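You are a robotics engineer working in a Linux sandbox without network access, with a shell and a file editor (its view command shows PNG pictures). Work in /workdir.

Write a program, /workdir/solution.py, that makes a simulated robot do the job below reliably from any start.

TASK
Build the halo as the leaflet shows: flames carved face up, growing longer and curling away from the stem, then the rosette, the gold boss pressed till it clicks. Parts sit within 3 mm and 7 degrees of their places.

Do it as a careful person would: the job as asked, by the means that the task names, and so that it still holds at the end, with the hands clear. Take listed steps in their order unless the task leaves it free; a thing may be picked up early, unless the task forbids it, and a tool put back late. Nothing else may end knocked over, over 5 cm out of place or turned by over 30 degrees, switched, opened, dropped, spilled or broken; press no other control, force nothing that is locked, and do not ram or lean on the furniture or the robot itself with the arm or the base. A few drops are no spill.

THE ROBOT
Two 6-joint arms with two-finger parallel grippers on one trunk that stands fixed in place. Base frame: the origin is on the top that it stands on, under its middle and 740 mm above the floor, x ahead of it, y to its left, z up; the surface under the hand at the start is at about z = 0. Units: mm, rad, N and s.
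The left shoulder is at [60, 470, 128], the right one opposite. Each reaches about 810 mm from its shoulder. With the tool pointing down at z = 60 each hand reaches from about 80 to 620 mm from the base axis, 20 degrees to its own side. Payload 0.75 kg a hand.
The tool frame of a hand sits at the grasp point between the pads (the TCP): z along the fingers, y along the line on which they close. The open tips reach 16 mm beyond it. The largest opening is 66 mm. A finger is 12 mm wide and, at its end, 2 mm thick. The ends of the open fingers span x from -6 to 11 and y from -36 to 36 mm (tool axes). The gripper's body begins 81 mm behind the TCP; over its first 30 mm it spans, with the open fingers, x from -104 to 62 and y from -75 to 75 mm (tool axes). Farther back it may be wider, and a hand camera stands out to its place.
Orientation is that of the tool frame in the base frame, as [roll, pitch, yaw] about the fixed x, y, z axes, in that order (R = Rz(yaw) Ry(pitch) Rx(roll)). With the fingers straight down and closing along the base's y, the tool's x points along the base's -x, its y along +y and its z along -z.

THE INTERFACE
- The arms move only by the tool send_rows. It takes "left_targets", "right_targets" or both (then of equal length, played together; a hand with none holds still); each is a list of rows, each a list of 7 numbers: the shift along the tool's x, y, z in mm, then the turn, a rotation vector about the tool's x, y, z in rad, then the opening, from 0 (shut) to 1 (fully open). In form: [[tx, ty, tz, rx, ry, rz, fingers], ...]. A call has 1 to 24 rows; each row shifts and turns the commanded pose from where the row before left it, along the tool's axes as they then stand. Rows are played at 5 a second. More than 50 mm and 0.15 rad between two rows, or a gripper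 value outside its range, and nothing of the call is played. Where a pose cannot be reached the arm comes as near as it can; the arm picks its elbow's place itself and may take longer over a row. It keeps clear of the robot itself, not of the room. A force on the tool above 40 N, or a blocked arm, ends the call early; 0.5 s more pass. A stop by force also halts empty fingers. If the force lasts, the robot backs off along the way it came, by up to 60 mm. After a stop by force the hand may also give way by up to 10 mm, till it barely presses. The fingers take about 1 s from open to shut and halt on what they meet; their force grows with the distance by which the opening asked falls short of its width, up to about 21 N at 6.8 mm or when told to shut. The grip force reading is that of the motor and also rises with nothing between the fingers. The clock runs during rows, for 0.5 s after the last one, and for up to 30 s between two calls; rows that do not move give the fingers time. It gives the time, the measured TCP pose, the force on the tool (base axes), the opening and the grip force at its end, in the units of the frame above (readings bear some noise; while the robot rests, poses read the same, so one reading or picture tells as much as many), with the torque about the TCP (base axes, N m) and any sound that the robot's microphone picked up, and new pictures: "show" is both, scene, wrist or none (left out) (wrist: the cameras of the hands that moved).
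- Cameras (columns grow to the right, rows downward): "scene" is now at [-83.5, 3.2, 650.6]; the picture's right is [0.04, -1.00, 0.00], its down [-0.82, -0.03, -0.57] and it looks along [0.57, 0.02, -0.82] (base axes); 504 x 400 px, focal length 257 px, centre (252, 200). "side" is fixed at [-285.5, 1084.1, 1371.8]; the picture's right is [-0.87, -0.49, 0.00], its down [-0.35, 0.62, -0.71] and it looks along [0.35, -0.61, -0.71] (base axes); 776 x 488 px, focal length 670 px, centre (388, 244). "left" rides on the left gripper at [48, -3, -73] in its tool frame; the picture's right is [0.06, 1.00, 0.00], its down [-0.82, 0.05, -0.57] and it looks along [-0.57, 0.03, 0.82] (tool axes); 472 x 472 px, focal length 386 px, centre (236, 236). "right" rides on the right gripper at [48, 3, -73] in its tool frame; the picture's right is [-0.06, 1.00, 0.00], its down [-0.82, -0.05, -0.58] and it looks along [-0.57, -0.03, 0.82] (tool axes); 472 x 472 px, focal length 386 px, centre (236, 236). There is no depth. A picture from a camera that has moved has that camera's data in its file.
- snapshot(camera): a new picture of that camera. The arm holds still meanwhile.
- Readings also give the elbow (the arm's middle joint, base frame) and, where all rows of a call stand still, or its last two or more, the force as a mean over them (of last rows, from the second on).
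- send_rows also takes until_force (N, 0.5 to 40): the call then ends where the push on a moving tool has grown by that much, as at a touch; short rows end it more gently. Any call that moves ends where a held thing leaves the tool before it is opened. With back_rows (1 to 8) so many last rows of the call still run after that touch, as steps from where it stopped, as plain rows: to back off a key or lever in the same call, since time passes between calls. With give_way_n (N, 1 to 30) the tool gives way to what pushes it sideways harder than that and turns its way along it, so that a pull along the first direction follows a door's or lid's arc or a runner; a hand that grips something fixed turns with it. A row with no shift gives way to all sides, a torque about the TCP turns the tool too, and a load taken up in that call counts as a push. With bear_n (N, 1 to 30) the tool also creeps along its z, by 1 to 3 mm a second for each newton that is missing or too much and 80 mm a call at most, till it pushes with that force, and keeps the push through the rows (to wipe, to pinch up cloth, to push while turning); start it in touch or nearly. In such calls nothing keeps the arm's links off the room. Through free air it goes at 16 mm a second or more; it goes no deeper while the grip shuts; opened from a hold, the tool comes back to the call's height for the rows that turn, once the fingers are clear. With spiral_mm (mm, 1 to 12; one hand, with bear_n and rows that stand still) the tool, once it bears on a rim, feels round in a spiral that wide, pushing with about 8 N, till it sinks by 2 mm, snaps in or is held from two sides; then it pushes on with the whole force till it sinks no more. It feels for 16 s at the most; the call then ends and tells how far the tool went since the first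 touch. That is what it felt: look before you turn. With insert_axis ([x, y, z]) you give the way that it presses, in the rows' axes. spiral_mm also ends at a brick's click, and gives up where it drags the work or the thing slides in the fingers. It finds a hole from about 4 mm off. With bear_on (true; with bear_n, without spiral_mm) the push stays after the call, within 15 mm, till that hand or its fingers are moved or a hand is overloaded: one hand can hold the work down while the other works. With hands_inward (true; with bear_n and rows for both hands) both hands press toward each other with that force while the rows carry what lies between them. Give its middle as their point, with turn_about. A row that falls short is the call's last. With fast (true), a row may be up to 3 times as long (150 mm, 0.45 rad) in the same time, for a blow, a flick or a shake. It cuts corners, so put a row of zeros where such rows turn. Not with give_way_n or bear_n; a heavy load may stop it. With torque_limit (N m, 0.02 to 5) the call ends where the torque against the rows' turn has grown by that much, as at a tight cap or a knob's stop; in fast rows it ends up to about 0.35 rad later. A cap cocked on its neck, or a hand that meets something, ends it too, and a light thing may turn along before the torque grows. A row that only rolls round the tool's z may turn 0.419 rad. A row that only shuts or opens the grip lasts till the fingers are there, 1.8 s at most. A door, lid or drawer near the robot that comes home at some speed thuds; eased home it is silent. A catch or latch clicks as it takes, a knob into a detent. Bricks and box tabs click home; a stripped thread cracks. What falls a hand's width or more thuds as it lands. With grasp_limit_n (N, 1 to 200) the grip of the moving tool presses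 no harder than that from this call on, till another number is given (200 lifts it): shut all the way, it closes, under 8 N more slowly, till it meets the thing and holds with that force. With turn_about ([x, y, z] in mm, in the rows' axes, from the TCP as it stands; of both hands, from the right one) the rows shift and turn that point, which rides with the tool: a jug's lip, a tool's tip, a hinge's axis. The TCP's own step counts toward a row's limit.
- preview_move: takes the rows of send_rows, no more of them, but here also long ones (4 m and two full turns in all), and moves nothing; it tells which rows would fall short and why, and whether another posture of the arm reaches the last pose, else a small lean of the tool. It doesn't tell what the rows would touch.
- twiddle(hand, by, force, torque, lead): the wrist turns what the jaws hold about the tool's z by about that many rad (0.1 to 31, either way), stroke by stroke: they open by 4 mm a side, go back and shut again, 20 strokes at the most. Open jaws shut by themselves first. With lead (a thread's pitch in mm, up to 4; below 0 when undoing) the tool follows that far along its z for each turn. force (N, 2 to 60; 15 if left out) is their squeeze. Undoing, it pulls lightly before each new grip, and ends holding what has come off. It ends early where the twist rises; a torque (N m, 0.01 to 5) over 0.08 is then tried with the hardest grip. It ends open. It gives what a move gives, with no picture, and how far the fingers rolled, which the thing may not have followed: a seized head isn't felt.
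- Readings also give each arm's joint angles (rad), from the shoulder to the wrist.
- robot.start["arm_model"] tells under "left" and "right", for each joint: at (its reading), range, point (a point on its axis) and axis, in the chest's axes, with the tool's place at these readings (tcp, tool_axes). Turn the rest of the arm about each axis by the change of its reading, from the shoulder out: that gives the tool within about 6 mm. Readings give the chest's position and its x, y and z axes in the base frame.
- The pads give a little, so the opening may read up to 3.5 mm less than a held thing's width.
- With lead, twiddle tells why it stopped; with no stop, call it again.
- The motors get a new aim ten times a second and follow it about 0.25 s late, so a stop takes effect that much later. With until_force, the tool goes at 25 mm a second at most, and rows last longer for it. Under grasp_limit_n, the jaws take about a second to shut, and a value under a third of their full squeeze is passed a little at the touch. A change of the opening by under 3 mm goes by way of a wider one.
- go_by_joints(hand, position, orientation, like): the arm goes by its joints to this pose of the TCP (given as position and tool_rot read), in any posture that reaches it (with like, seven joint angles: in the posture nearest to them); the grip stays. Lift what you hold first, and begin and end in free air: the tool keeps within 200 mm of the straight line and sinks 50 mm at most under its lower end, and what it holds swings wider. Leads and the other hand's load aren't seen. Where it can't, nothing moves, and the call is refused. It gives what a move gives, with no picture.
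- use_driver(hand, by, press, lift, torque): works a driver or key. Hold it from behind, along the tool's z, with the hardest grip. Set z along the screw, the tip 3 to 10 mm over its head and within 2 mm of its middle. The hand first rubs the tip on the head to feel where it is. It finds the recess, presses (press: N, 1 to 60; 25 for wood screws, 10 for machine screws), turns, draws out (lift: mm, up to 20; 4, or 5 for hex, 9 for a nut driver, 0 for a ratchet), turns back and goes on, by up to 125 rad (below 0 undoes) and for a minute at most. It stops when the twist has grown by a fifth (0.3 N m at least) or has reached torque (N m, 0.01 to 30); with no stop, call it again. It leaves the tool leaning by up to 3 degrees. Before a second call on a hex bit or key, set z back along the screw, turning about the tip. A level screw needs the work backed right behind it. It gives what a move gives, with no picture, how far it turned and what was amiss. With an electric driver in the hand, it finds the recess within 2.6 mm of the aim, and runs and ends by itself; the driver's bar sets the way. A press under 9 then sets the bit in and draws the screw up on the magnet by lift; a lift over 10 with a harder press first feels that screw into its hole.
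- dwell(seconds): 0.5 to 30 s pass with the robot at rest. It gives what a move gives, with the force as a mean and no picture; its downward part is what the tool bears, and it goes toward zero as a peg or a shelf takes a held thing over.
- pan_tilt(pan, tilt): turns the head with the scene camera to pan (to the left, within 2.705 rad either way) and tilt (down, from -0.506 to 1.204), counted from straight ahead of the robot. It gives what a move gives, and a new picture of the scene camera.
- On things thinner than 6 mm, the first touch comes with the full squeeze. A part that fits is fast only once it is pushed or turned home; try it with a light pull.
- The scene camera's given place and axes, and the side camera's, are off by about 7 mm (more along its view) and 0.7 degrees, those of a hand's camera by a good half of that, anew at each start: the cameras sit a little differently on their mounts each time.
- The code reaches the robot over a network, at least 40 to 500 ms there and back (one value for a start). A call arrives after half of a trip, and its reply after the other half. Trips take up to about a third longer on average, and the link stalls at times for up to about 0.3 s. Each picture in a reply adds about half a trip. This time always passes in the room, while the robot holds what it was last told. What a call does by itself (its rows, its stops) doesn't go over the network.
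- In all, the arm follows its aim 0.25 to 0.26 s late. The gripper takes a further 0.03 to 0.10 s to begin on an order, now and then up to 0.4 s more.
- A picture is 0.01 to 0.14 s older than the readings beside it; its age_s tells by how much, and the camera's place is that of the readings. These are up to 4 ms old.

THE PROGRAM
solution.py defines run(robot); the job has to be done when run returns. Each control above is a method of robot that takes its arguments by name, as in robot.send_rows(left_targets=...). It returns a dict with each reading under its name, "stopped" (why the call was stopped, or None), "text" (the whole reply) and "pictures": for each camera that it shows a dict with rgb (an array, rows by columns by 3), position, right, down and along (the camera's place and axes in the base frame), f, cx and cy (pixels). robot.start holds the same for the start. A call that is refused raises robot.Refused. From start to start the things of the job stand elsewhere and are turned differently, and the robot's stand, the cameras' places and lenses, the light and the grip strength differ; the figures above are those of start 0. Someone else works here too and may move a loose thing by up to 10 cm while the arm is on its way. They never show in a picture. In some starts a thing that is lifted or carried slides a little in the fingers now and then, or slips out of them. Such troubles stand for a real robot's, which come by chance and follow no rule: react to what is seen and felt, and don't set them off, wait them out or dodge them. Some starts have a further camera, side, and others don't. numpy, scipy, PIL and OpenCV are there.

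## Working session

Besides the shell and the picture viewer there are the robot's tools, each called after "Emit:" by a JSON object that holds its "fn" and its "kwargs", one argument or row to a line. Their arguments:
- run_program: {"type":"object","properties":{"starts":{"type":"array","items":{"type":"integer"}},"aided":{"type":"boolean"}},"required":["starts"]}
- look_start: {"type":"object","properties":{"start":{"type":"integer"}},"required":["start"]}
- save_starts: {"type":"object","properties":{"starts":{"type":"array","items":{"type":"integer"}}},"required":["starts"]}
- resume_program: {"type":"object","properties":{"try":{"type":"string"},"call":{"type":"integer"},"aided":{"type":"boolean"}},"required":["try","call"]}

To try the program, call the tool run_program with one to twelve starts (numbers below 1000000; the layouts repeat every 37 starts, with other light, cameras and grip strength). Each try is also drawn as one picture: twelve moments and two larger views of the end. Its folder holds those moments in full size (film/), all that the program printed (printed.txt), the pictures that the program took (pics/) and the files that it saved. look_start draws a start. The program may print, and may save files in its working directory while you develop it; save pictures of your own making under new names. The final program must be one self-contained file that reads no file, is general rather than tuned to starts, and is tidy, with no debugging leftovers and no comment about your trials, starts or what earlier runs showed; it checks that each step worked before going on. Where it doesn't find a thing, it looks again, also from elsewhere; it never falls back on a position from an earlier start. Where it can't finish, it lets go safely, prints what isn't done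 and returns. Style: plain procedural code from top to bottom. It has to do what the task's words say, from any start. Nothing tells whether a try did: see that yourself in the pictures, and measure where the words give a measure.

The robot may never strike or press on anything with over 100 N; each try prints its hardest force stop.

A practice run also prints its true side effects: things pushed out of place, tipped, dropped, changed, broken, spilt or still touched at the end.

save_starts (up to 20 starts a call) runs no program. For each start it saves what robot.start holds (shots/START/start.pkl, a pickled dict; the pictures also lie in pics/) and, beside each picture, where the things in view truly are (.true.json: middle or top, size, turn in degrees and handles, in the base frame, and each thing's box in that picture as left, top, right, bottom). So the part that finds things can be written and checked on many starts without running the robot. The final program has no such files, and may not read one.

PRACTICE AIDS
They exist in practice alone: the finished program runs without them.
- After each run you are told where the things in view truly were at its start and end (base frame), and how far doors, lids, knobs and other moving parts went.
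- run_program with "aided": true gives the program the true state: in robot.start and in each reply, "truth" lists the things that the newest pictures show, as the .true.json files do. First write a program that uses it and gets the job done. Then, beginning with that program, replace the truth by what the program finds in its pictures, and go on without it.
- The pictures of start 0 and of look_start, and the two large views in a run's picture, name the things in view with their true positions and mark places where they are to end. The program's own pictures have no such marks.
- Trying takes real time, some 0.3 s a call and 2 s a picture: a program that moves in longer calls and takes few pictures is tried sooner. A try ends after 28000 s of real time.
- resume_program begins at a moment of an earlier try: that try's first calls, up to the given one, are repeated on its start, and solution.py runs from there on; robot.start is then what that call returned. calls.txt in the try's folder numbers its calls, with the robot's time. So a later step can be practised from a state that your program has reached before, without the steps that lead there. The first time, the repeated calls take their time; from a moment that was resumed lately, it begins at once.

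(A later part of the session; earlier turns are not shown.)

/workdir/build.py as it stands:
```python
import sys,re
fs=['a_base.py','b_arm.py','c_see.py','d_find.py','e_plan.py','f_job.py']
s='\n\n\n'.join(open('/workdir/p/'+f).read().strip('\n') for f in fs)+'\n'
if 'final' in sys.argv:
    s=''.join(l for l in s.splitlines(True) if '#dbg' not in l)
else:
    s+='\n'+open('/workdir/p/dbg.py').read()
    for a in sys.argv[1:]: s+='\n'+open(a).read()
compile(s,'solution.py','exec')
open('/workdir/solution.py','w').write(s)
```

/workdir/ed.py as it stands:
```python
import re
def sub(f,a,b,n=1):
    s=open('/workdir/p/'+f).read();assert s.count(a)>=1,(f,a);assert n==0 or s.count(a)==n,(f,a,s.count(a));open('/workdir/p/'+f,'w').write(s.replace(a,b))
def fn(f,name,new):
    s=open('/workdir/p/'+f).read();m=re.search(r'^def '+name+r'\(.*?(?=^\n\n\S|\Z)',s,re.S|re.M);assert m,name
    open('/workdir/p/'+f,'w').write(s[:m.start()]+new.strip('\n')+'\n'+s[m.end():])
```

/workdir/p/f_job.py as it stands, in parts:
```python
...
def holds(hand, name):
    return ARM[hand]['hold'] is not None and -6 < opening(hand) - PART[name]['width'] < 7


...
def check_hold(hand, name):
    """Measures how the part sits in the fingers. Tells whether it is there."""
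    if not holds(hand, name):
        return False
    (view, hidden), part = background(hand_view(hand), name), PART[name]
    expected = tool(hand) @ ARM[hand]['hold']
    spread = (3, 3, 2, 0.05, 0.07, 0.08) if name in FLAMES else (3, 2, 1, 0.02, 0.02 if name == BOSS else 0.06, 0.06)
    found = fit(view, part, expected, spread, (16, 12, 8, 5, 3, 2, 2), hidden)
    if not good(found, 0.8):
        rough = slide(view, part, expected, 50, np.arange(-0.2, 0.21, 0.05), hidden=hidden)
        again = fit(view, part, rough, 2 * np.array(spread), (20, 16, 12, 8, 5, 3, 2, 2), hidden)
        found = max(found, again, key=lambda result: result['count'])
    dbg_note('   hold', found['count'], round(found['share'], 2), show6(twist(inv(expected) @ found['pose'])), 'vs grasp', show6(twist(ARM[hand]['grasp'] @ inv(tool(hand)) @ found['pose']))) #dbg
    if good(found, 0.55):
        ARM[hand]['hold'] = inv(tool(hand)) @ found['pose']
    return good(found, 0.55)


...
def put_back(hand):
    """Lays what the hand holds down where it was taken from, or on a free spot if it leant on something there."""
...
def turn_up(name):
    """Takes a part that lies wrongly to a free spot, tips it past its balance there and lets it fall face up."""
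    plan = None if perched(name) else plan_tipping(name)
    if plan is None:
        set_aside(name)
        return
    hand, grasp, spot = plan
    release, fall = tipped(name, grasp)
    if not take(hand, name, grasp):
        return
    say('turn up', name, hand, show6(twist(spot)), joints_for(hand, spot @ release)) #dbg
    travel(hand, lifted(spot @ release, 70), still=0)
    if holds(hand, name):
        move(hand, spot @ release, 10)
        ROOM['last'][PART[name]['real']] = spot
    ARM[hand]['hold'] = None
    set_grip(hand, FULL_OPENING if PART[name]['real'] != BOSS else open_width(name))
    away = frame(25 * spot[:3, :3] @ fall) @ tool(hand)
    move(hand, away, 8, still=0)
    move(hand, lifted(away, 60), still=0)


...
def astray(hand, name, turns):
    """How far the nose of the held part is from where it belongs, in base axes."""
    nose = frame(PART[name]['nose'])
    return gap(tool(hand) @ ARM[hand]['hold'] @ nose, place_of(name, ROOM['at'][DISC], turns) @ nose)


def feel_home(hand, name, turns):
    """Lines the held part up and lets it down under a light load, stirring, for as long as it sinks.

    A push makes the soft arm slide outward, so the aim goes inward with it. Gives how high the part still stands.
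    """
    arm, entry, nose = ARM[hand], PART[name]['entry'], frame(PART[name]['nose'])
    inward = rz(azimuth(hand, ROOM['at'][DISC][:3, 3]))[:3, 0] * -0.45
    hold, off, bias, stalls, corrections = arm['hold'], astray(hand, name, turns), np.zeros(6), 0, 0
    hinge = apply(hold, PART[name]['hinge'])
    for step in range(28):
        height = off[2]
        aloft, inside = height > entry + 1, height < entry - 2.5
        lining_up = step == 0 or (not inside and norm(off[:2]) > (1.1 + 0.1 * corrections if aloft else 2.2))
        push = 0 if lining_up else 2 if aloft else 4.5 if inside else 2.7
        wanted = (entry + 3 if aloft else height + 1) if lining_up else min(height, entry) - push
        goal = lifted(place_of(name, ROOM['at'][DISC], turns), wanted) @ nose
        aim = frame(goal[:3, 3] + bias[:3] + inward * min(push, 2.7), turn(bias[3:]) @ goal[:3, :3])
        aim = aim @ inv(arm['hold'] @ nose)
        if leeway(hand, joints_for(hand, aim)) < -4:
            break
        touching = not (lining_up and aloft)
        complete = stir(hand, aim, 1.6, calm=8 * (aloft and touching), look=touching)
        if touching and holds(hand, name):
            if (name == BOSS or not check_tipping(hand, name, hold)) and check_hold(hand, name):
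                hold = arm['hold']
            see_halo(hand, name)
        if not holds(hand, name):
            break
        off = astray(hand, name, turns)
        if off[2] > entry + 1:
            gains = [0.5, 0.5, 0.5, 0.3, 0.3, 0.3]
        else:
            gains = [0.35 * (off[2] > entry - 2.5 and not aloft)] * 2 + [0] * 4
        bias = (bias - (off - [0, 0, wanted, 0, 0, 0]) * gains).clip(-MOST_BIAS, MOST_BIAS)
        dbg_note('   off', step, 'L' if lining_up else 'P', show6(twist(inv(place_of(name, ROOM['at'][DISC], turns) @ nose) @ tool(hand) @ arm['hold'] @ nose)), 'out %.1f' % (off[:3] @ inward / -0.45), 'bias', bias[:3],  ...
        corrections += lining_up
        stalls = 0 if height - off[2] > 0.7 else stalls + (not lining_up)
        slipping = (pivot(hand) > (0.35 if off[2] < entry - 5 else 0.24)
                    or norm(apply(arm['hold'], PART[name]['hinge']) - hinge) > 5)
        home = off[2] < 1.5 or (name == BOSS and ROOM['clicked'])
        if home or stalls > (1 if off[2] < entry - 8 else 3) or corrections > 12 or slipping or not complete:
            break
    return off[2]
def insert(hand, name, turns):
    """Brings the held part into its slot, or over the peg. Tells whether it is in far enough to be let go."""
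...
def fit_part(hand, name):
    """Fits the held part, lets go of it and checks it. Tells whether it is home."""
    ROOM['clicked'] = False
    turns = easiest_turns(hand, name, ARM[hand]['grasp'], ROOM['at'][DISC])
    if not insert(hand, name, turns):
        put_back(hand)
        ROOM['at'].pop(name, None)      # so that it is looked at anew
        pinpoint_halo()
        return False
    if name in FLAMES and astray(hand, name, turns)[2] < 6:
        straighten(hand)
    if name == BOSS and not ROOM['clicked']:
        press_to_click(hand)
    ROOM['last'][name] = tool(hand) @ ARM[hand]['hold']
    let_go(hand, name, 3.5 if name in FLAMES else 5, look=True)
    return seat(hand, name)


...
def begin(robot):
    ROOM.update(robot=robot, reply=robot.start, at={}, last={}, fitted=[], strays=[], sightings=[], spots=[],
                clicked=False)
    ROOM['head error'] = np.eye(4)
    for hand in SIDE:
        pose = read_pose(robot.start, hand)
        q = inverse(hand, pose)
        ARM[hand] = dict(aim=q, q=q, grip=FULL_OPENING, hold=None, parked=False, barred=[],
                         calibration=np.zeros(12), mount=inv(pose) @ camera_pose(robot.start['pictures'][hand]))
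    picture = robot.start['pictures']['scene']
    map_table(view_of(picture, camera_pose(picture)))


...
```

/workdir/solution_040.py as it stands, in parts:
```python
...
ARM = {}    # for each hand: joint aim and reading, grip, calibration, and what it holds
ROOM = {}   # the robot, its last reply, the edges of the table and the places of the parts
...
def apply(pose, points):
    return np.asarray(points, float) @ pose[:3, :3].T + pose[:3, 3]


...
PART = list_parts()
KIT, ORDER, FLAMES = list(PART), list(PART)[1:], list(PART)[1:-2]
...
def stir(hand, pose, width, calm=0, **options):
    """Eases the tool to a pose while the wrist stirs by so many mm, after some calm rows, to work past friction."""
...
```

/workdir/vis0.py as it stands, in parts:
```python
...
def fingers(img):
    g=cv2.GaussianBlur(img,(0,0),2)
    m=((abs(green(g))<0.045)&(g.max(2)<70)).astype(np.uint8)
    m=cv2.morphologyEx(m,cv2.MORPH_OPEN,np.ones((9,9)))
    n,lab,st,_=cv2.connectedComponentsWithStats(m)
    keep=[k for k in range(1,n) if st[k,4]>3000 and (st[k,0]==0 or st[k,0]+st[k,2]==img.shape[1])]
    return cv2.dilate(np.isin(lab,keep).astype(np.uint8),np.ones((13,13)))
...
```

```bash
cd /workdir && cat > /tmp/e.py <<'E'
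from ed import *
f='p/f_job.py'
sub(f,"""    A push makes the soft arm slide outward, so the aim goes inward with it. Gives how high the part still stands.
""","""    A push makes the soft arm slide outward, so the aim goes inward with it. How far the part skids as it lands is
    allowed for at its next landing. Gives how high the part still stands.
""")
sub(f,"""    hinge = apply(hold, PART[name]['hinge'])
    for step in range(28):
""","""    hinge, skid = apply(hold, PART[name]['hinge']), np.zeros(3)
    for step in range(28):
""")
sub(f,"""        push = 0 if lining_up else 2 if aloft else 4.5 if inside else 2.7
""","""        touching, landing = not (aloft and lining_up), aloft and not lining_up
        if aloft:
            skid = arm['skids'][name] * landing
        push = 0 if lining_up else 2 if aloft else 4.5 if inside else 2.7
""")
sub(f,"goal[:3, 3] + bias[:3] + inward * min(push, 2.7)","goal[:3, 3] + bias[:3] - skid + inward * min(push, 2.7)")
sub(f,"""        touching = not (lining_up and aloft)
        complete = stir(hand, aim, 1.6, calm=8 * (aloft and touching), look=touching)
""","""        complete = stir(hand, aim, 1.6, calm=8 * landing, look=touching)
""")
sub(f,"""        off = astray(hand, name, turns)
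        if off[2] > entry + 1:
""","""        off = astray(hand, name, turns)
        if landing and off[2] <= entry + 1:
            arm['skids'][name] = (skid + off[:3] * [0.7, 0.7, 0]).clip(-3, 3)
        if off[2] > entry + 1:
""")
sub(f,"'bias', bias[:3], 'grasp'","'bias', bias[:3], 'skid', skid, 'grasp'")
sub(f,"""parked=False, barred=[],
""","""parked=False, barred=[],
                         skids={name: np.zeros(3) for name in ORDER},
""")
sub(f,"""    if not holds(hand, name):
        arm['hold'] = None
        return False
    held""","""    if not holds(hand, name):
        print(f'The {name} slipped out of the fingers.')
        arm['hold'] = None
        return False
    held""")
sub(f,"""        ROOM['last'][PART[name]['real']] = spot
    ARM[hand]['hold'] = None
""","""        ROOM['last'][PART[name]['real']] = spot
    else:
        print(f'The {name} slipped out of the fingers.')
    ARM[hand]['hold'] = None
""")
sub(f,"""    if not insert(hand, name, turns):
        put_back(hand)
""","""    if not insert(hand, name, turns):
        print(f'The {name} did not go in this time.')
        put_back(hand)
""")
E
python3 /tmp/e.py && python3 build.py && diff p_old40/f_job.py p/f_job.py | cut -c1-160; sed -n 520,1400p solution_040.py
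```

```text
    return dict(view, warmth=warmth(view, view['smooth']))


def view_of(picture, pose):
    image = picture['rgb'].astype(np.float32)
    smooth = cv2.GaussianBlur(image, (0, 0), 0.9)
    red, yellow = tones(smooth)
    greenest = red < min(np.percentile(red, 20), np.percentile(red, 2) + 0.04)
    view = dict(image=image, smooth=smooth, pose=pose, lens=(picture['f'], picture['cx'] - 0.5, picture['cy'] - 0.5),
                table=(np.median(red[greenest]), np.median(yellow[greenest])), hidden=np.zeros(red.shape, np.uint8))
    return tuned(view, None)


def hand_view(hand):
    """The picture that the hand's camera has of this moment, with what the fingers hide."""
    if hand not in ROOM['reply'].get('pictures', {}):
        send(hand, [], look=True)
    view = view_of(ROOM['reply']['pictures'][hand], tool(hand) @ mount(hand))
    inner = opening(hand) / 2
    fingers = [[np.array([[8.5 + 0.19 * s, side * inner, 16 - s], [8.5 + 0.19 * s, side * outer, 16 - s],
                          [-1.5 - 0.37 * s, side * outer, 16 - s], [-1.5 - 0.37 * s, side * inner, 16 - s]])
                for s, outer in ((0, inner + 2), (70, inner + 41))] for side in (1, -1)]
    view.update(hand=hand, q=ARM[hand]['q'], hidden=cover(view, dict(solids=fingers), tool(hand), 15))
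    return view


def project(lens, points):
    return points[..., :2] / np.maximum(points[..., 2:], 5) * lens[0] + lens[1:]


def pixel_of(view, points):
    return project(view['lens'], apply(inv(view['pose']), points))


def on_table(view, pixel, height=7):
    ray = view['pose'][:3, :3] @ np.r_[(np.asarray(pixel) - view['lens'][1:]) / view['lens'][0], 1]
    return view['pose'][:3, 3] + ray * (height - view['pose'][2, 3]) / min(ray[2], -0.01)


def paint(shape, lens, model, seen):
    """The silhouette of a model whose pose in the camera's frame is seen."""
    mask = np.zeros(shape, np.uint8)
    for solid in model['solids']:
        low, top = [np.round(project(lens, apply(seen, ring)).clip(-9000, 9000) * 16).astype(np.int32)
                    for ring in solid]
        cv2.fillPoly(mask, [low], 1, shift=4)
        cv2.fillPoly(mask, [top], 1, shift=4)
        for side in np.stack([low, np.roll(low, -1, 0), np.roll(top, -1, 0), top], 1):
            cv2.fillConvexPoly(mask, side, 1, shift=4)
    return mask


def cover(view, model, pose, grown=11):
    """The pixels that a model at a pose takes up, with a margin."""
    mask = paint(view['warmth'].shape, view['lens'], model, inv(view['pose']) @ pose)
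    return cv2.dilate(mask, np.ones((grown, grown)))


def sample(mask, pixels, outside):
    columns, rows = np.round(pixels).astype(int).T
    inside = (columns >= 0) & (rows >= 0) & (columns < mask.shape[1]) & (rows < mask.shape[0])
    return np.where(inside, mask[rows.clip(0, mask.shape[0] - 1), columns.clip(0, mask.shape[1] - 1)], outside)


def contour(view, model, seen, hidden):
    """The model's points that lie on its visible outline, with their pixels and outward normals."""
    f, cx, cy = view['lens']
    points = apply(seen, model['points'])
    pixels = project(view['lens'], points)
    along = project(view['lens'], points + 0.1 * model['ways'] @ seen[:3, :3].T) - pixels
    length = norm(along, axis=1)
    normals = np.c_[along[:, 1], -along[:, 0]] / (length[:, None] + 1e-12)
    mask = paint(np.multiply(hidden.shape, 2), (2 * f, 2 * cx + 0.5, 2 * cy + 0.5), model, seen)
    ahead, behind = [sample(mask, 2 * (pixels + side * normals) + 0.5, 1) for side in (1, -1)]
    normals[ahead > behind] *= -1
    keep = ((ahead != behind) & (sample(mask, 2 * (pixels + 3 * normals) + 0.5, 1) == 0)
            & (sample(mask, 2 * (pixels - 2.5 * normals) + 0.5, 0) == 1) & (length * points[:, 2] > 0.03 * f)
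            & (points[:, 2] > 5) & (sample(hidden, pixels, 1) == 0)
            & (pixels > 4).all(1) & (pixels < np.array(hidden.shape[::-1]) - 5).all(1))
    return model['points'][keep], pixels[keep], normals[keep]


def find_edges(view, pixels, normals, reach):
    """For each pixel, how far along its normal the part gives way to the table, and how sure that is."""
    steps = np.arange(-reach - 3, reach + 3.01, 0.5)
    lines = pixels[:, None] + steps[None, :, None] * normals[:, None]
    across = np.c_[-normals[:, 1], normals[:, 0]][:, None]
    profile = np.mean([cv2.remap(view['image'], (lines + k * across).astype(np.float32), None, cv2.INTER_LINEAR,
                                 borderMode=cv2.BORDER_REPLICATE) for k in (-1, 0, 1)], 0)
    n = len(steps) - 12
    inner, outer = [sum(profile[:, k:k + n] for k in ks) / 3 for ks in ((0, 1, 2), (10, 11, 12))]
    warm_in, warm_out = warmth(view, inner), warmth(view, outer)
    score = (norm(profile[:, 7:n + 7] - profile[:, 5:n + 5], axis=2) * np.exp(-0.8 * (steps[6:n + 6] / reach) ** 2)
             * (warm_in > 0.14) * (warm_in - warm_out > 0.09) * np.interp(warm_out, (0.08, 0.16, 0.25), (1, 0.2, 0)))
    rows, best = np.arange(len(pixels)), score.argmax(1)
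    inner, outer = inner[rows, best], outer[rows, best]
    blend = np.einsum('nkc,nc->nk', profile[rows[:, None], best[:, None] + np.arange(13)], outer - inner)
    rise = np.diff(blend, axis=1).clip(0)[:, 2:10] ** 2
    fraction = rise @ (np.arange(8) - 3.5) / 2 / (rise.sum(1) + 1e-9)
    glare = 0.34 * (outer - inner).sum(1) / ((outer + inner).sum(1) + 1e-6) - 0.05
    return steps[best + 6] + fraction + glare, (score[rows, best] > 0) * (norm(outer - inner, axis=1) / 30).clip(0, 1)


def fit(view, model, pose, spread, searches, hidden=0, start=None, about=(0, 0, 0)):
    """Fits a model's outline to the picture. spread tells how far it may be from the pose, about a point of its own.

    searches tells for each round how many pixels off an edge is sought.
    Gives the pose, the information on it, and the number and the share of outline points that agree.
    """
    expected, prior = inv(view['pose']) @ pose, np.diag(1 / np.array(spread, float) ** 2)
    there, back = frame(about), inv(frame(about))
    seen = expected if start is None else inv(view['pose']) @ start
    for reach in searches:
        points, pixels, normals = contour(view, model, seen, view['hidden'] | hidden)
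        if len(points) < 12:
            return dict(pose=pose, count=0, share=0)
        offsets, sure = find_edges(view, pixels, normals, reach)
        edges = pixels + offsets[:, None] * normals
        for k in range(4):
            p = apply(seen, points)
            misses = ((edges - project(view['lens'], p)) * normals).sum(1)
            slope = np.c_[normals, -(normals * p[:, :2]).sum(1) / p[:, 2]] * view['lens'][0] / p[:, 2:] @ seen[:3, :3]
            slope = np.c_[slope, np.cross(points - about, slope)]
            weights = 4 * sure / (1 + (misses / (max(reach / 4, 0.4) / (1 + k / 2) + 0.15)) ** 2) ** 2
            information = slope.T @ (slope * weights[:, None])
            pull = slope.T @ (weights * misses) - prior @ twist(back @ inv(expected) @ seen @ there)
            change = np.linalg.solve(information + prior, pull)
            seen = seen @ there @ frame(change[:3], turn(change[3:])) @ back
    agree = (sure > 0) & (abs(misses) < max(1, 0.45 * view['lens'][0] / p[:, 2].mean()))
    return dict(pose=view['pose'] @ seen, seen=seen, information=information, count=agree.sum(), share=agree.mean())


def good(found, share=0.65):
    return found['count'] >= 20 and found['share'] >= share


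def slide(view, model, pose, reach, angles, scales=(1,), hidden=0):
    """Slides a model's silhouette over the picture, by up to reach pixels, and gives the pose that suits best."""
    signs = ((view['warmth'] - 0.15) / 0.05).clip(-1, 1).astype(np.float32)
    signs[cv2.dilate(view['hidden'] | hidden, np.ones((9, 9))) > 0] = 0
    signs = cv2.copyMakeBorder(signs, reach, reach, reach, reach, cv2.BORDER_CONSTANT, value=0)
    seen, centre, band, trials = inv(view['pose']) @ pose, model['centre'], np.ones((15, 15)), []
    for angle in angles:
        for scale in scales:
            trial = frame(apply(seen, centre) * (scale - 1)) @ seen @ frame(centre) @ rz(angle) @ frame(-centre)
            mask = paint(view['warmth'].shape, view['lens'], model, trial)
            pattern = (mask - cv2.erode(mask, band)).astype(np.float32) - (cv2.dilate(mask, band) - mask)
            _, score, _, place = cv2.minMaxLoc(cv2.matchTemplate(signs, pattern, cv2.TM_CCORR))
            moved = (np.array(place) - reach) / view['lens'][0] * apply(trial, centre)[2]
            trials.append((score / (abs(pattern).sum() + 1), view['pose'] @ shift(*moved, 0) @ trial))
    return max(trials, key=lambda trial: trial[0])[1]


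def relief(view, name, pose):
    """How strongly the top of a flat part is shaded, per mm: a carved face much more so than a plain back."""
    part = PART[name]
    top = max(part['solids'][0], key=lambda ring: ring[0, 2])
    scale = view['lens'][0] / apply(inv(view['pose']) @ pose, part['centre'])[2]
    inside = cover(view, dict(solids=[(top, top)]), pose, 1) > view['hidden']
    inside = cv2.distanceTransform(inside.astype(np.uint8), cv2.DIST_L2, 3) > 2 * scale + 1
    shade = cv2.GaussianBlur(np.log(view['image'].sum(2) + 40), (0, 0), 0.6 * scale)
    return scale * np.median(np.hypot(*np.gradient(shade))[inside]) if inside.sum() > 50 else 0.02


def hollow(view, pose):
    """Whether the middle of the boss's top has shadows much darker than the ring around it, as its hole has."""
    hole, inner, outer = [cover(view, dict(solids=[(circle(radius, 16.4),) * 2]), pose, 1)
                          for radius in (5.2, 6.8, 9.6)]
    if not (hole.any() and (outer > inner).any()):
        return False
    brightness = view['image'].sum(2)
    return np.percentile(brightness[hole > 0], 8) < 0.52 * np.percentile(brightness[outer > inner], 30)


def faces(view, name, pose):
    """Whether a part that fits the picture at this pose has the top that it should have, lying as it does."""
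    lies = PART[name]['lies']
    if lies not in ('face up', 'face down') or name == DISC:
        return True
    if PART[name]['real'] == BOSS:
        return hollow(view, pose) == (lies == 'face down')
    return relief(view, name, pose) > 0.018 if lies == 'face up' else relief(view, name, pose) < 0.025


def blobs(view, threshold, known=0):
    """The patches of wood or gold: mask, place on the table, area in square mm, and whether each is seen whole."""
    mask = cv2.morphologyEx((view['warmth'] > threshold).astype(np.uint8), cv2.MORPH_CLOSE, np.ones((3, 3)))
    _, labels, stats, centres = cv2.connectedComponentsWithStats((mask > known).astype(np.uint8))
    cut = view['hidden'] > 0
    cut[[0, -1]] = cut[:, [0, -1]] = True
    found = []
    for k in np.flatnonzero(stats[1:, 4] >= 12) + 1:
        place, right, below = [on_table(view, centres[k] + step) for step in ((0, 0), (1, 0), (0, 1))]
        area = stats[k, 4] * norm(np.cross(right - place, below - place))
        if (180 < area < 24000 and 0 < place[0] < np.interp(place[1], *ROOM['foot']) + 10
                and ROOM['right wall'] < place[1] < 520 and off_shoulders(place) > 95):
            patch = labels == k
            if view['sought'] == BOSS:      # highlights leave gaps in the gold
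                hull = cv2.convexHull(np.argwhere(patch)[:, ::-1].astype(np.int32))
                patch = cv2.fillConvexPoly(patch.astype(np.uint8), hull, 1) > 0
                area *= patch.sum() / stats[k, 4]
            found.append(dict(mask=patch, box=stats[k, :4], place=place, area=area, whole=cut[patch].mean() < 0.004))
    return found


def over(view, blob, name):
    """The place of a part's centre, if a blob shows that part."""
    return on_table(view, pixel_of(view, blob['place']), PART[name]['centre'][2])


def likeness(view, blob, names):
    """For each of these parts, how well its silhouette can overlap a blob, and at what pose; the best first."""
    f, cx, cy = view['lens']
    x, y, width, height = blob['box']
    side = int(1.5 * max(width, height)) + 2
    left, top, zoom = x + (width - side) / 2, y + (height - side) / 2, 96 / side
    crop = zoom * np.array([[1, 0, -left], [0, 1, -top]])
    target = cv2.warpAffine(blob['mask'].astype(np.float32), crop, (96, 96)) > 0.5
    lens, results = (f * zoom, (cx - left) * zoom, (cy - top) * zoom), []
    for name in names:
        part, place, trials = PART[name], over(view, blob, name), []
        if 0.75 < blob['area'] / part['area'] < 2.4:
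            for angle in np.arange(0, 2 * np.pi / part['turns'] - 0.01, np.pi / 24):
                pose = frame(place) @ rz(angle) @ frame(-part['centre'])
                mask = paint(target.shape, lens, part, inv(view['pose']) @ pose) > 0
                trials.append(((mask & target).sum() / (mask | target).sum(), name, pose))
            results.append(max(trials, key=lambda trial: trial[0]))
    return sorted(results, key=lambda result: -result[0])


def overlap_of(view, name, pose, blob, known=0):
    mask = cover(view, PART[name], pose, 1) > known
    return (mask & blob['mask']).sum() / (mask | blob['mask']).sum()


def identify(view, blob, names):
    """Which of these parts a blob in a hand camera's picture shows, with its pose; or None."""
    results = []
    for _, name, pose in likeness(view, blob, names)[:4]:
        found = fit(view, PART[name], pose, (6, 6, 4, 0.02, 0.02, 0.2), (6, 4, 3, 2, 2))
        overlap = overlap_of(view, name, found['pose'], blob)
        if (overlap + found['share'] > 1.62 and good(found, 0.7)
                and abs(found['pose'][2, 3]) < 0.05 * view['pose'][2, 3] and faces(view, name, found['pose'])):
            results.append((2 * overlap + found['share'], name, found['pose']))
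    return max(results, key=lambda result: result[0])[1:] if results else None


def beside(blob):
    return any(distance([blob['place'][:2]], name) < 40 for name in ROOM['at'])


def make_out(view, names, known):
    """Which of these forms of a part touches or leans on the known parts, with its pose; or None."""
    results = []
    for blob in blobs(view, 0.17, known):
        for name in names:
            part = PART[name]
            if not (blob['whole'] and 0.35 < blob['area'] / part['area'] < 2.4):
                continue
            if part['lies'] in ('face up', 'face down'):
                spread, about = (8, 8, 7.5, 0.15, 0.15, 0.15), (0, 0, 0)
            else:
                spread, about = (8, 8, 1.5, 0.03, 0.03, 0.15), part['centre']
            for sector in np.array_split(np.arange(0, 2 * np.pi / part['turns'] - 0.01, np.pi / 24), 4):
< truncated lines 265-587 >
...ery loose part that is in full view, and any that was lost there."""
    views = (look_at(hand, place, away, yaw) for hand in nearest_hands(place))
    view, told = next((view for view in views if view is not None), None), [DISC, *ROOM['fitted']]
    if view is None:
        return
    names = KIT + [form for form in forms_of(missing(ROOM['last'])) if form not in KIT]
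    for tuned_view in (view, tuned(view, None, STAIN), tuned(view, ROSETTE), tuned(view, BOSS)):
        for blob in blobs(tuned_view, 0.17):
            if blob['whole'] and not explained(blob['place']) and norm((blob['place'] - place)[:2]) < 220:
                name, pose = identify(tuned_view, blob, names) or (DISC, None)
                if PART[name]['real'] not in told:
                    locate(name, level(pose))
                    told.append(PART[name]['real'])
    for lost in missing(ROOM['last']):
        name, pose = seek(view, lost, place) or (lost, None)
        if pose is not None:
            locate(name, resting(pose))


def survey(wanted):
    """Brings the places of the halo and the parts up to date. Sweeps the table if one of those wanted is missing."""
    view, ROOM['heaps'] = head_view(), []
    rough = spot_halo(view, ROOM['at'].get(DISC))
    if rough is None:
        return False
    error = gap(rough, ROOM['at'].get(DISC, shift(0, 0, 99)))
    if norm(error[:3]) > 12 or abs(error[5]) > 0.15:
        move_halo(rough)
        pinpoint_halo()
    patches = blobs(view, 0.17, cover(view, halo_model(ROOM['fitted']), rough, 7))
    for blob in sorted(patches, key=lambda blob: blob['place'][1]):
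        familiar = any(norm(blob['place'] - stray) < 15 for stray in ROOM['strays'])
        if not explained(blob['place']) and not familiar and blob['area'] < 7000:
            inspect(blob['place'], 190 if missing(ROOM['last']) else 260)
    known = others_in(view, None, 9)
    ROOM['clutter'] = ROOM['covered'][sample(known, pixel_of(view, ROOM['covered']), 0) == 0, :2]
    calibrate_head(view, patches)
    strays = [blob['place'] for blob in blobs(view, 0.17, known) if blob['area'] < 7000]
    ROOM['strays'] += strays
    likely = [ROOM['last'][name][:3, 3] for name in missing(ROOM['last'])] + [middle(DISC)]
    everywhere = [np.array([x, y, 7.]) for y in (-400, -240, -80, 80, 240, 400) for x in (150, 320, 490)]
    for places, names, viewpoint in ((likely, KIT, ()), (strays, wanted, (200, 1.2)), (everywhere, wanted, ())):
        for place in places:
            if missing(names):
                inspect(place, *viewpoint)
    return not missing(wanted)


def sight(hand, name):
    """Measures a loose part from close by, near where it is thought to lie. Gives its pose, or None."""
    view, part, pose = hand_view(hand), PART[name], ROOM['at'][name]
    if part['real'] in FLAMES and pose[2, 3] > 12 and slant(pose) < 0.01:
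        return trace(view, name, middle(name), 25, heading(pose) + np.arange(-0.2, 0.21, 0.04))
    hidden = others_in(view, name) if pose[2, 3] < 5 else background(view, name)[1]
    tilt, yaw = 0.01 + 0.3 * slant(pose), 0.2 if part['turns'] <= 8 else 0.001
    for tuned_view in (tuned(view, name), tuned(view, None, STAIN), view):
        rough = slide(tuned_view, part, pose, 60, yaw * np.linspace(-0.75, 0.75, 7), hidden=hidden)
        found = fit(tuned_view, part, pose, (15, 15, 1.5 + 20 * slant(pose), tilt, tilt, yaw), (10, 8, 5, 3, 2, 2),
                    hidden, rough)
        if good(found) and faces(view, name, found['pose']):
            return found['pose']
    return None


# ---------------------------------------------------------------- planning

LEANS = [(0, 0)] + [(pitch * i, roll * j) for pitch, roll in ((0.2, 0), (0, 0.14), (0.4, 0), (0.2, 0.14), (0.4, 0.14),
                                                              (0.6, 0), (0.6, 0.14))
                    for i in ((1, -1) if pitch else (1,)) for j in ((1, -1) if roll else (1,))]


def footprint(name, pose):
    return apply(pose, PART[name]['footprint'])[:, :2]


def distance(points, name):
    return cdist(points, footprint(name, ROOM['at'][name])).min()


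def open_width(name):
    return min(PART[name]['width'] + 17, FULL_OPENING)


def grasps(name, lean=(0, 0)):
    """The tool's poses in the part's frame for taking it. A flame's first one has the camera over its tenon."""
    part, (pitch, roll) = PART[name], lean
    rise = 5 * abs(pitch) + open_width(name) / 2 * abs(roll)
    return [lifted(frame(part['grip']), rise) @ rz((2 * k + (part['real'] == ROSETTE)) * np.pi / part['sides']) @ DOWN
            @ ry(pitch) @ rx(roll) @ inv(TIP) for k in range(part['sides'])]


def working_grasps(name):
    """The grasps in which a part can be fitted or, if it lies wrongly, be turned over."""
    part = PART[name]
    return grasps(name, (part['pitch'], 0))[:1 if part['sides'] == 2 and part['lies'] != 'on edge' else None]


def can_take(hand, name, pose, grasp, spare=2):
    """Whether the hand gets to a part that lies at this pose, with room for its open fingers."""
    if not reaches(hand, pose @ grasp, spare):
        return False
    half = open_width(name) / 2
    fingers = apply(pose @ grasp, [(x, side * (half + y), z) for side in (1, -1)
                                   for x, y, z in ((-2, 2, 16), (9, 2, 16), (-6, 8, 2), (11, 8, 2))])
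    if any(point[2] < 40 and room_at(point[:2], name) < 16 + 4 * spare
           for point in apply(pose @ grasp, BODY_SHAPE)):
        return False
    if name != DISC and DISC in ROOM['at'] and cdist(fingers[:, :2], [ROOM['at'][DISC][:2, 3]]).min() < 8 + spare:
        return False
    return all(distance(fingers[:, :2], other) > 3 + spare for other, place in ROOM['at'].items()
               if other != name and place[2, 3] + 14 > fingers[:, 2].min())


def strain(hand, pose):
    """A measure of how awkward a pose of the tool is for the arm."""
    q = joints_for(hand, pose)
    return max(0, 1.3 - q[2]) + 0.1 * abs(q[5])


def place_of(name, disc, turns=0):
    return disc @ PART[name]['place'] @ rz(2 * np.pi * turns / PART[name]['turns'])


def easiest_turns(hand, name, grasp, disc):
    """Of the ways in which a held part fits, the one that suits the arm best."""
    return min(range(PART[name]['turns']), key=lambda turns: strain(hand, place_of(name, disc, turns) @ grasp))


def plan_fitting(name, pose, disc):
    """The hand and the upright grasp that take a part from this pose straight to its place, or None."""
    plans = []
    for hand in SIDE:
        takes = [grasp for grasp in working_grasps(name) if can_take(hand, name, pose, grasp)]
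        if takes:
            grasp = min(takes, key=lambda grasp: strain(hand, pose @ grasp))
            goal = place_of(name, disc, easiest_turns(hand, name, grasp, disc)) @ grasp
            if reaches(hand, goal):
                plans.append((strain(hand, pose @ grasp) + 2 * strain(hand, goal), hand, grasp))
    return min(plans, key=lambda plan: plan[0])[1:] if plans else None


def plan_move(name, spots):
    """The hand, the plainest grasp and the first of these spots for moving a part, or None."""
    pose = ROOM['at'][name]
    for lean in LEANS:
        takes = [(hand, grasp) for hand in SIDE for grasp in grasps(name, lean) if can_take(hand, name, pose, grasp)]
        takes.sort(key=lambda way: strain(way[0], pose @ way[1]))
        for spot in spots if takes else ():
            for hand, grasp in takes:
                if can_take(hand, name, spot, grasp, 4):
                    return hand, grasp, spot
    return None


def in_the_way(name, disc):
    """The loose parts that lie where this part, or the disc, has to go."""
    points = footprint(name, place_of(name, disc))
    return [other for other in loose() if other != name and distance(points, other) < 20]


def workable(disc, spare, hands=2):
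    """Whether so many hands can reach each empty slot of a disc at this pose, and its flame has room there."""
    empty = [name for name in FLAMES if name not in ROOM['fitted']]
    return (all(sum(reaches(hand, place_of(name, disc) @ grasps(name)[0], spare) for hand in SIDE) >= hands
                for name in empty)
            and all(clearance(apply(place_of(name, disc), PART[name]['footprint'])) > spare + 4
                    for name in [DISC] + empty))


def choose_site():
    """The workable pose for the disc at which the fewest parts have to be moved out of the way."""
    sites = [flat(x, 0, angle) for x in (200, 210, 220) for angle in np.arange(0, 2 * np.pi, np.pi / 60)]
    for spare in (6, 4, 2):
        costs = []
        for site in sites:
            if workable(site, spare):
                moved = {other for name in [DISC] + FLAMES for other in in_the_way(name, site)
                         if name == DISC or ORDER.index(other) > ORDER.index(name)}
                costs.append((len(moved) + site[0, 3] / 100, site))
        if costs:
            return min(costs, key=lambda cost: cost[0])[1]
    return None


def room_at(point, name):
    """How far a point of the table is from the nearest thing other than this part."""
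    return min([distance([point], other) for other in ROOM['at'] if other != name]
               + [cdist([point], ROOM['clutter']).min()])


def free_spots(name, pose, hand, grasp):
    """Free poses on the table near this one, clear of the halo's site, at which a hand gets to a part in this grasp."""
    part, site, near = PART[name], ROOM['site'], pose[:2, 3]
    size = norm(part['footprint'] - part['centre'], axis=1).max()
    places = [np.array([x, y]) for x in range(130, 480, 20) for y in range(-390, 391, 20)]
    spots = []
    for p in sorted(places, key=lambda p: norm(p - near) + 2 * abs(norm(p - SHOULDER[hand][:2]) - 360)):
        if (len(spots) < 120 and norm(p - site[:2, 3]) > 165 + size and room_at(p, name) > size + 22
                and clearance(circle(size + 12, 0) + [*p, 0]) > 0):
            turned = [flat(*p, azimuth(hand, p) + angle) @ shift(*-part['centre'][:2], 0)
                      for angle in (0, 0.7, -0.7, 1.4, -1.4, 2.1, -2.1)]
            spots += [spot for spot in turned if can_take(hand, name, spot, grasp, 6)]
    return spots


def tipped(name, grasp):
    """The tool's pose when it has tipped a part past its balance, just above the table, and the way the part falls.

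    Both are given in the frame of the part as it lay; it comes down about there again.
    """
    part = PART[name]
    axis = np.array([1, 0, 0]) if part['lies'] == 'on edge' else -grasp[:3, 1]
    pose = frame(part['centre'], turn(part['tipping'] * axis)) @ frame(-part['centre'])
    rise = -min(apply(pose, part['points'])[:, 2].min() - 2, apply(pose @ grasp, HAND_SHAPE)[:, 2].min() - 4,
                apply(pose @ grasp, BODY_SHAPE)[:, 2].min() - 12)
    fall = np.cross(axis, [0, 0, 1])
    return frame(fall * -(part['centre'][2] + rise) + [0, 0, rise]) @ pose @ grasp, fall


def plan_tipping(name):
    """The hand, the grasp and the spot for turning a part that lies wrongly; or None."""
    pose = ROOM['at'][name]
    takes = [(hand, grasp) for hand in SIDE for grasp in working_grasps(name) if can_take(hand, name, pose, grasp)]
    for hand, grasp in sorted(takes, key=lambda way: strain(way[0], pose @ way[1])):
        release, fall = tipped(name, grasp)
        for spot in free_spots(name, pose, hand, release):
            if can_take(hand, name, spot, frame(25 * fall) @ release) and reaches(hand, lifted(spot @ release, 70), 4):
                return hand, grasp, spot
    return None


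# ---------------------------------------------------------------- handling

def holds(hand, name):
    return ARM[hand]['hold'] is not None and -6 < opening(hand) - PART[name]['width'] < 7


def pivot(hand):
    """How far the held part has tipped in the fingers."""
    return slant(ARM[hand]['grasp'] @ ARM[hand]['hold'])


def firm(hand, name):
    """Whether the held part sits level in the fingers, with its widest point between the pads."""
    arm = ARM[hand]
    along, _, back = apply(inv(TIP) @ arm['hold'], PART[name]['hinge'])
    return pivot(hand) < 0.18 and back < 2.5 and (along if name in FLAMES else abs(along)) < 4.2


def check_hold(hand, name):
    """Measures how the part sits in the fingers. Tells whether it is there."""
    if not holds(hand, name):
        return False
    (view, hidden), part = background(hand_view(hand), name), PART[name]
    expected = tool(hand) @ ARM[hand]['hold']
    spread = (3, 3, 2, 0.05, 0.07, 0.08) if name in FLAMES else (3, 2, 1, 0.02, 0.02 if name == BOSS else 0.06, 0.06)
    found = fit(view, part, expected, spread, (16, 12, 8, 5, 3, 2, 2), hidden)
    if not good(found, 0.8):
        rough = slide(view, part, expected, 50, np.arange(-0.2, 0.21, 0.05), hidden=hidden)
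        again = fit(view, part, rough, 2 * np.array(spread), (20, 16, 12, 8, 5, 3, 2, 2), hidden)
        found = max(found, again, key=lambda result: result['count'])
    if good(found, 0.55):
        ARM[hand]['hold'] = inv(tool(hand)) @ found['pose']
    return good(found, 0.55)


def check_tipping(hand, name, before):
    """Measures how the held part has tipped since its hold was this one; it may be half hidden by now."""
    (view, hidden), part = background(hand_view(hand), name), PART[name]
    spread = (0.06, 0.06, 0.06, 0.01, 0.1, 0.02)
    found = fit(view, part, tool(hand) @ before, spread, (16, 12, 8, 5, 3, 2, 2), hidden,
                tool(hand) @ ARM[hand]['hold'], part['hinge'])
    if good(found, 0.7):
        ARM[hand]['hold'] = inv(tool(hand)) @ found['pose']
    return good(found, 0.7)


def let_go(hand, name, room=8, look=False):
    """Opens the fingers by so much more than the part's width and lifts them straight off it."""
    arm = ARM[hand]
    set_grip(hand, min(max(opening(hand) + 2, PART[name]['width']) + room, FULL_OPENING))
    arm['hold'] = None
    above = joints_for(hand, lifted(tool(hand), 18))
    path = line(hand, arm['q'], above, 4) + line(hand, above, joints_for(hand, lifted(tool(hand), 45)), 14)
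    drive(hand, path, look=look)


def take(hand, name, grasp):
    """Comes down on a part, looking on the way, and shuts the fingers on it. Tells whether they hold it."""
    arm = ARM[hand]
    arm['grip'] = open_width(name)
    travel(hand, lifted(ROOM['at'][name] @ grasp, 30), look=True, still=3)
    for _ in range(3):
        pose = sight(hand, name)
        if pose is None:Traceback (most recent call last):
  File "/tmp/e.py", line 3, in <module>
    sub(f,"""    A push makes the soft arm slide outward, so the aim goes inward with it. Gives how high the part still stands.
    ~~~^^^^^^^^^^^^^^^^^^^^^^^^^^^^^^^^^^^^^^^^^^^^^^^^^^^^^^^^^^^^^^^^^^^^^^^^^^^^^^^^^^^^^^^^^^^^^^^^^^^^^^^^^^^^^^^^^^^^^^^^
    ""","""    A push makes the soft arm slide outward, so the aim goes inward with it. How far the part skids as it lands is
    ^^^^^^^^^^^^^^^^^^^^^^^^^^^^^^^^^^^^^^^^^^^^^^^^^^^^^^^^^^^^^^^^^^^^^^^^^^^^^^^^^^^^^^^^^^^^^^^^^^^^^^^^^^^^^^^^^^^^^^^^^
        allowed for at its next landing. Gives how high the part still stands.
        ^^^^^^^^^^^^^^^^^^^^^^^^^^^^^^^^^^^^^^^^^^^^^^^^^^^^^^^^^^^^^^^^^^^^^^
    """)
    ^^^^
  File "/workdir/ed.py", line 3, in sub
    s=open('/workdir/p/'+f).read();assert s.count(a)>=1,(f,a);assert n==0 or s.count(a)==n,(f,a,s.count(a));open('/workdir/p/'+f,'w').write(s.replace(a,b))
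      ~~~~^^^^^^^^^^^^^^^^^
FileNotFoundError: [Errno 2] No such file or directory: '/workdir/p/p/f_job.py'
```

```bash
cd /workdir && sed -i "s#f='p/f_job.py'#f='f_job.py'#" /tmp/e.py && python3 /tmp/e.py && python3 build.py && diff p_old40/f_job.py p/f_job.py | cut -c1-160
```

```text
108a109
>         print(f'The {name} slipped out of the fingers.')
219a221,222
>     else:
>         print(f'The {name} slipped out of the fingers.')
277c280,281
<     A push makes the soft arm slide outward, so the aim goes inward with it. Gives how high the part still stands.
---
>     A push makes the soft arm slide outward, so the aim goes inward with it. How far the part skids as it lands is
>     allowed for at its next landing. Gives how high the part still stands.
282c286
<     hinge = apply(hold, PART[name]['hinge'])
---
>     hinge, skid = apply(hold, PART[name]['hinge']), np.zeros(3)
286a291,293
>         touching, landing = not (aloft and lining_up), aloft and not lining_up
>         if aloft:
>             skid = arm['skids'][name] * landing
290c297
<         aim = frame(goal[:3, 3] + bias[:3] + inward * min(push, 2.7), turn(bias[3:]) @ goal[:3, :3])
---
>         aim = frame(goal[:3, 3] + bias[:3] - skid + inward * min(push, 2.7), turn(bias[3:]) @ goal[:3, :3])
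294,295c301
<         touching = not (lining_up and aloft)
<         complete = stir(hand, aim, 1.6, calm=8 * (aloft and touching), look=touching)
---
>         complete = stir(hand, aim, 1.6, calm=8 * landing, look=touching)
302a309,310
>         if landing and off[2] <= entry + 1:
>             arm['skids'][name] = (skid + off[:3] * [0.7, 0.7, 0]).clip(-3, 3)
308c316
<         dbg_note('   off', step, 'L' if lining_up else 'P', show6(twist(inv(place_of(name, ROOM['at'][DISC], turns) @ nose) @ tool(hand) @ arm['hold'] @ nose)
---
>         dbg_note('   off', step, 'L' if lining_up else 'P', show6(twist(inv(place_of(name, ROOM['at'][DISC], turns) @ nose) @ tool(hand) @ arm['hold'] @ nose)
410a419
>         print(f'The {name} did not go in this time.')
535a545
>                          skids={name: np.zeros(3) for name in ORDER},
```

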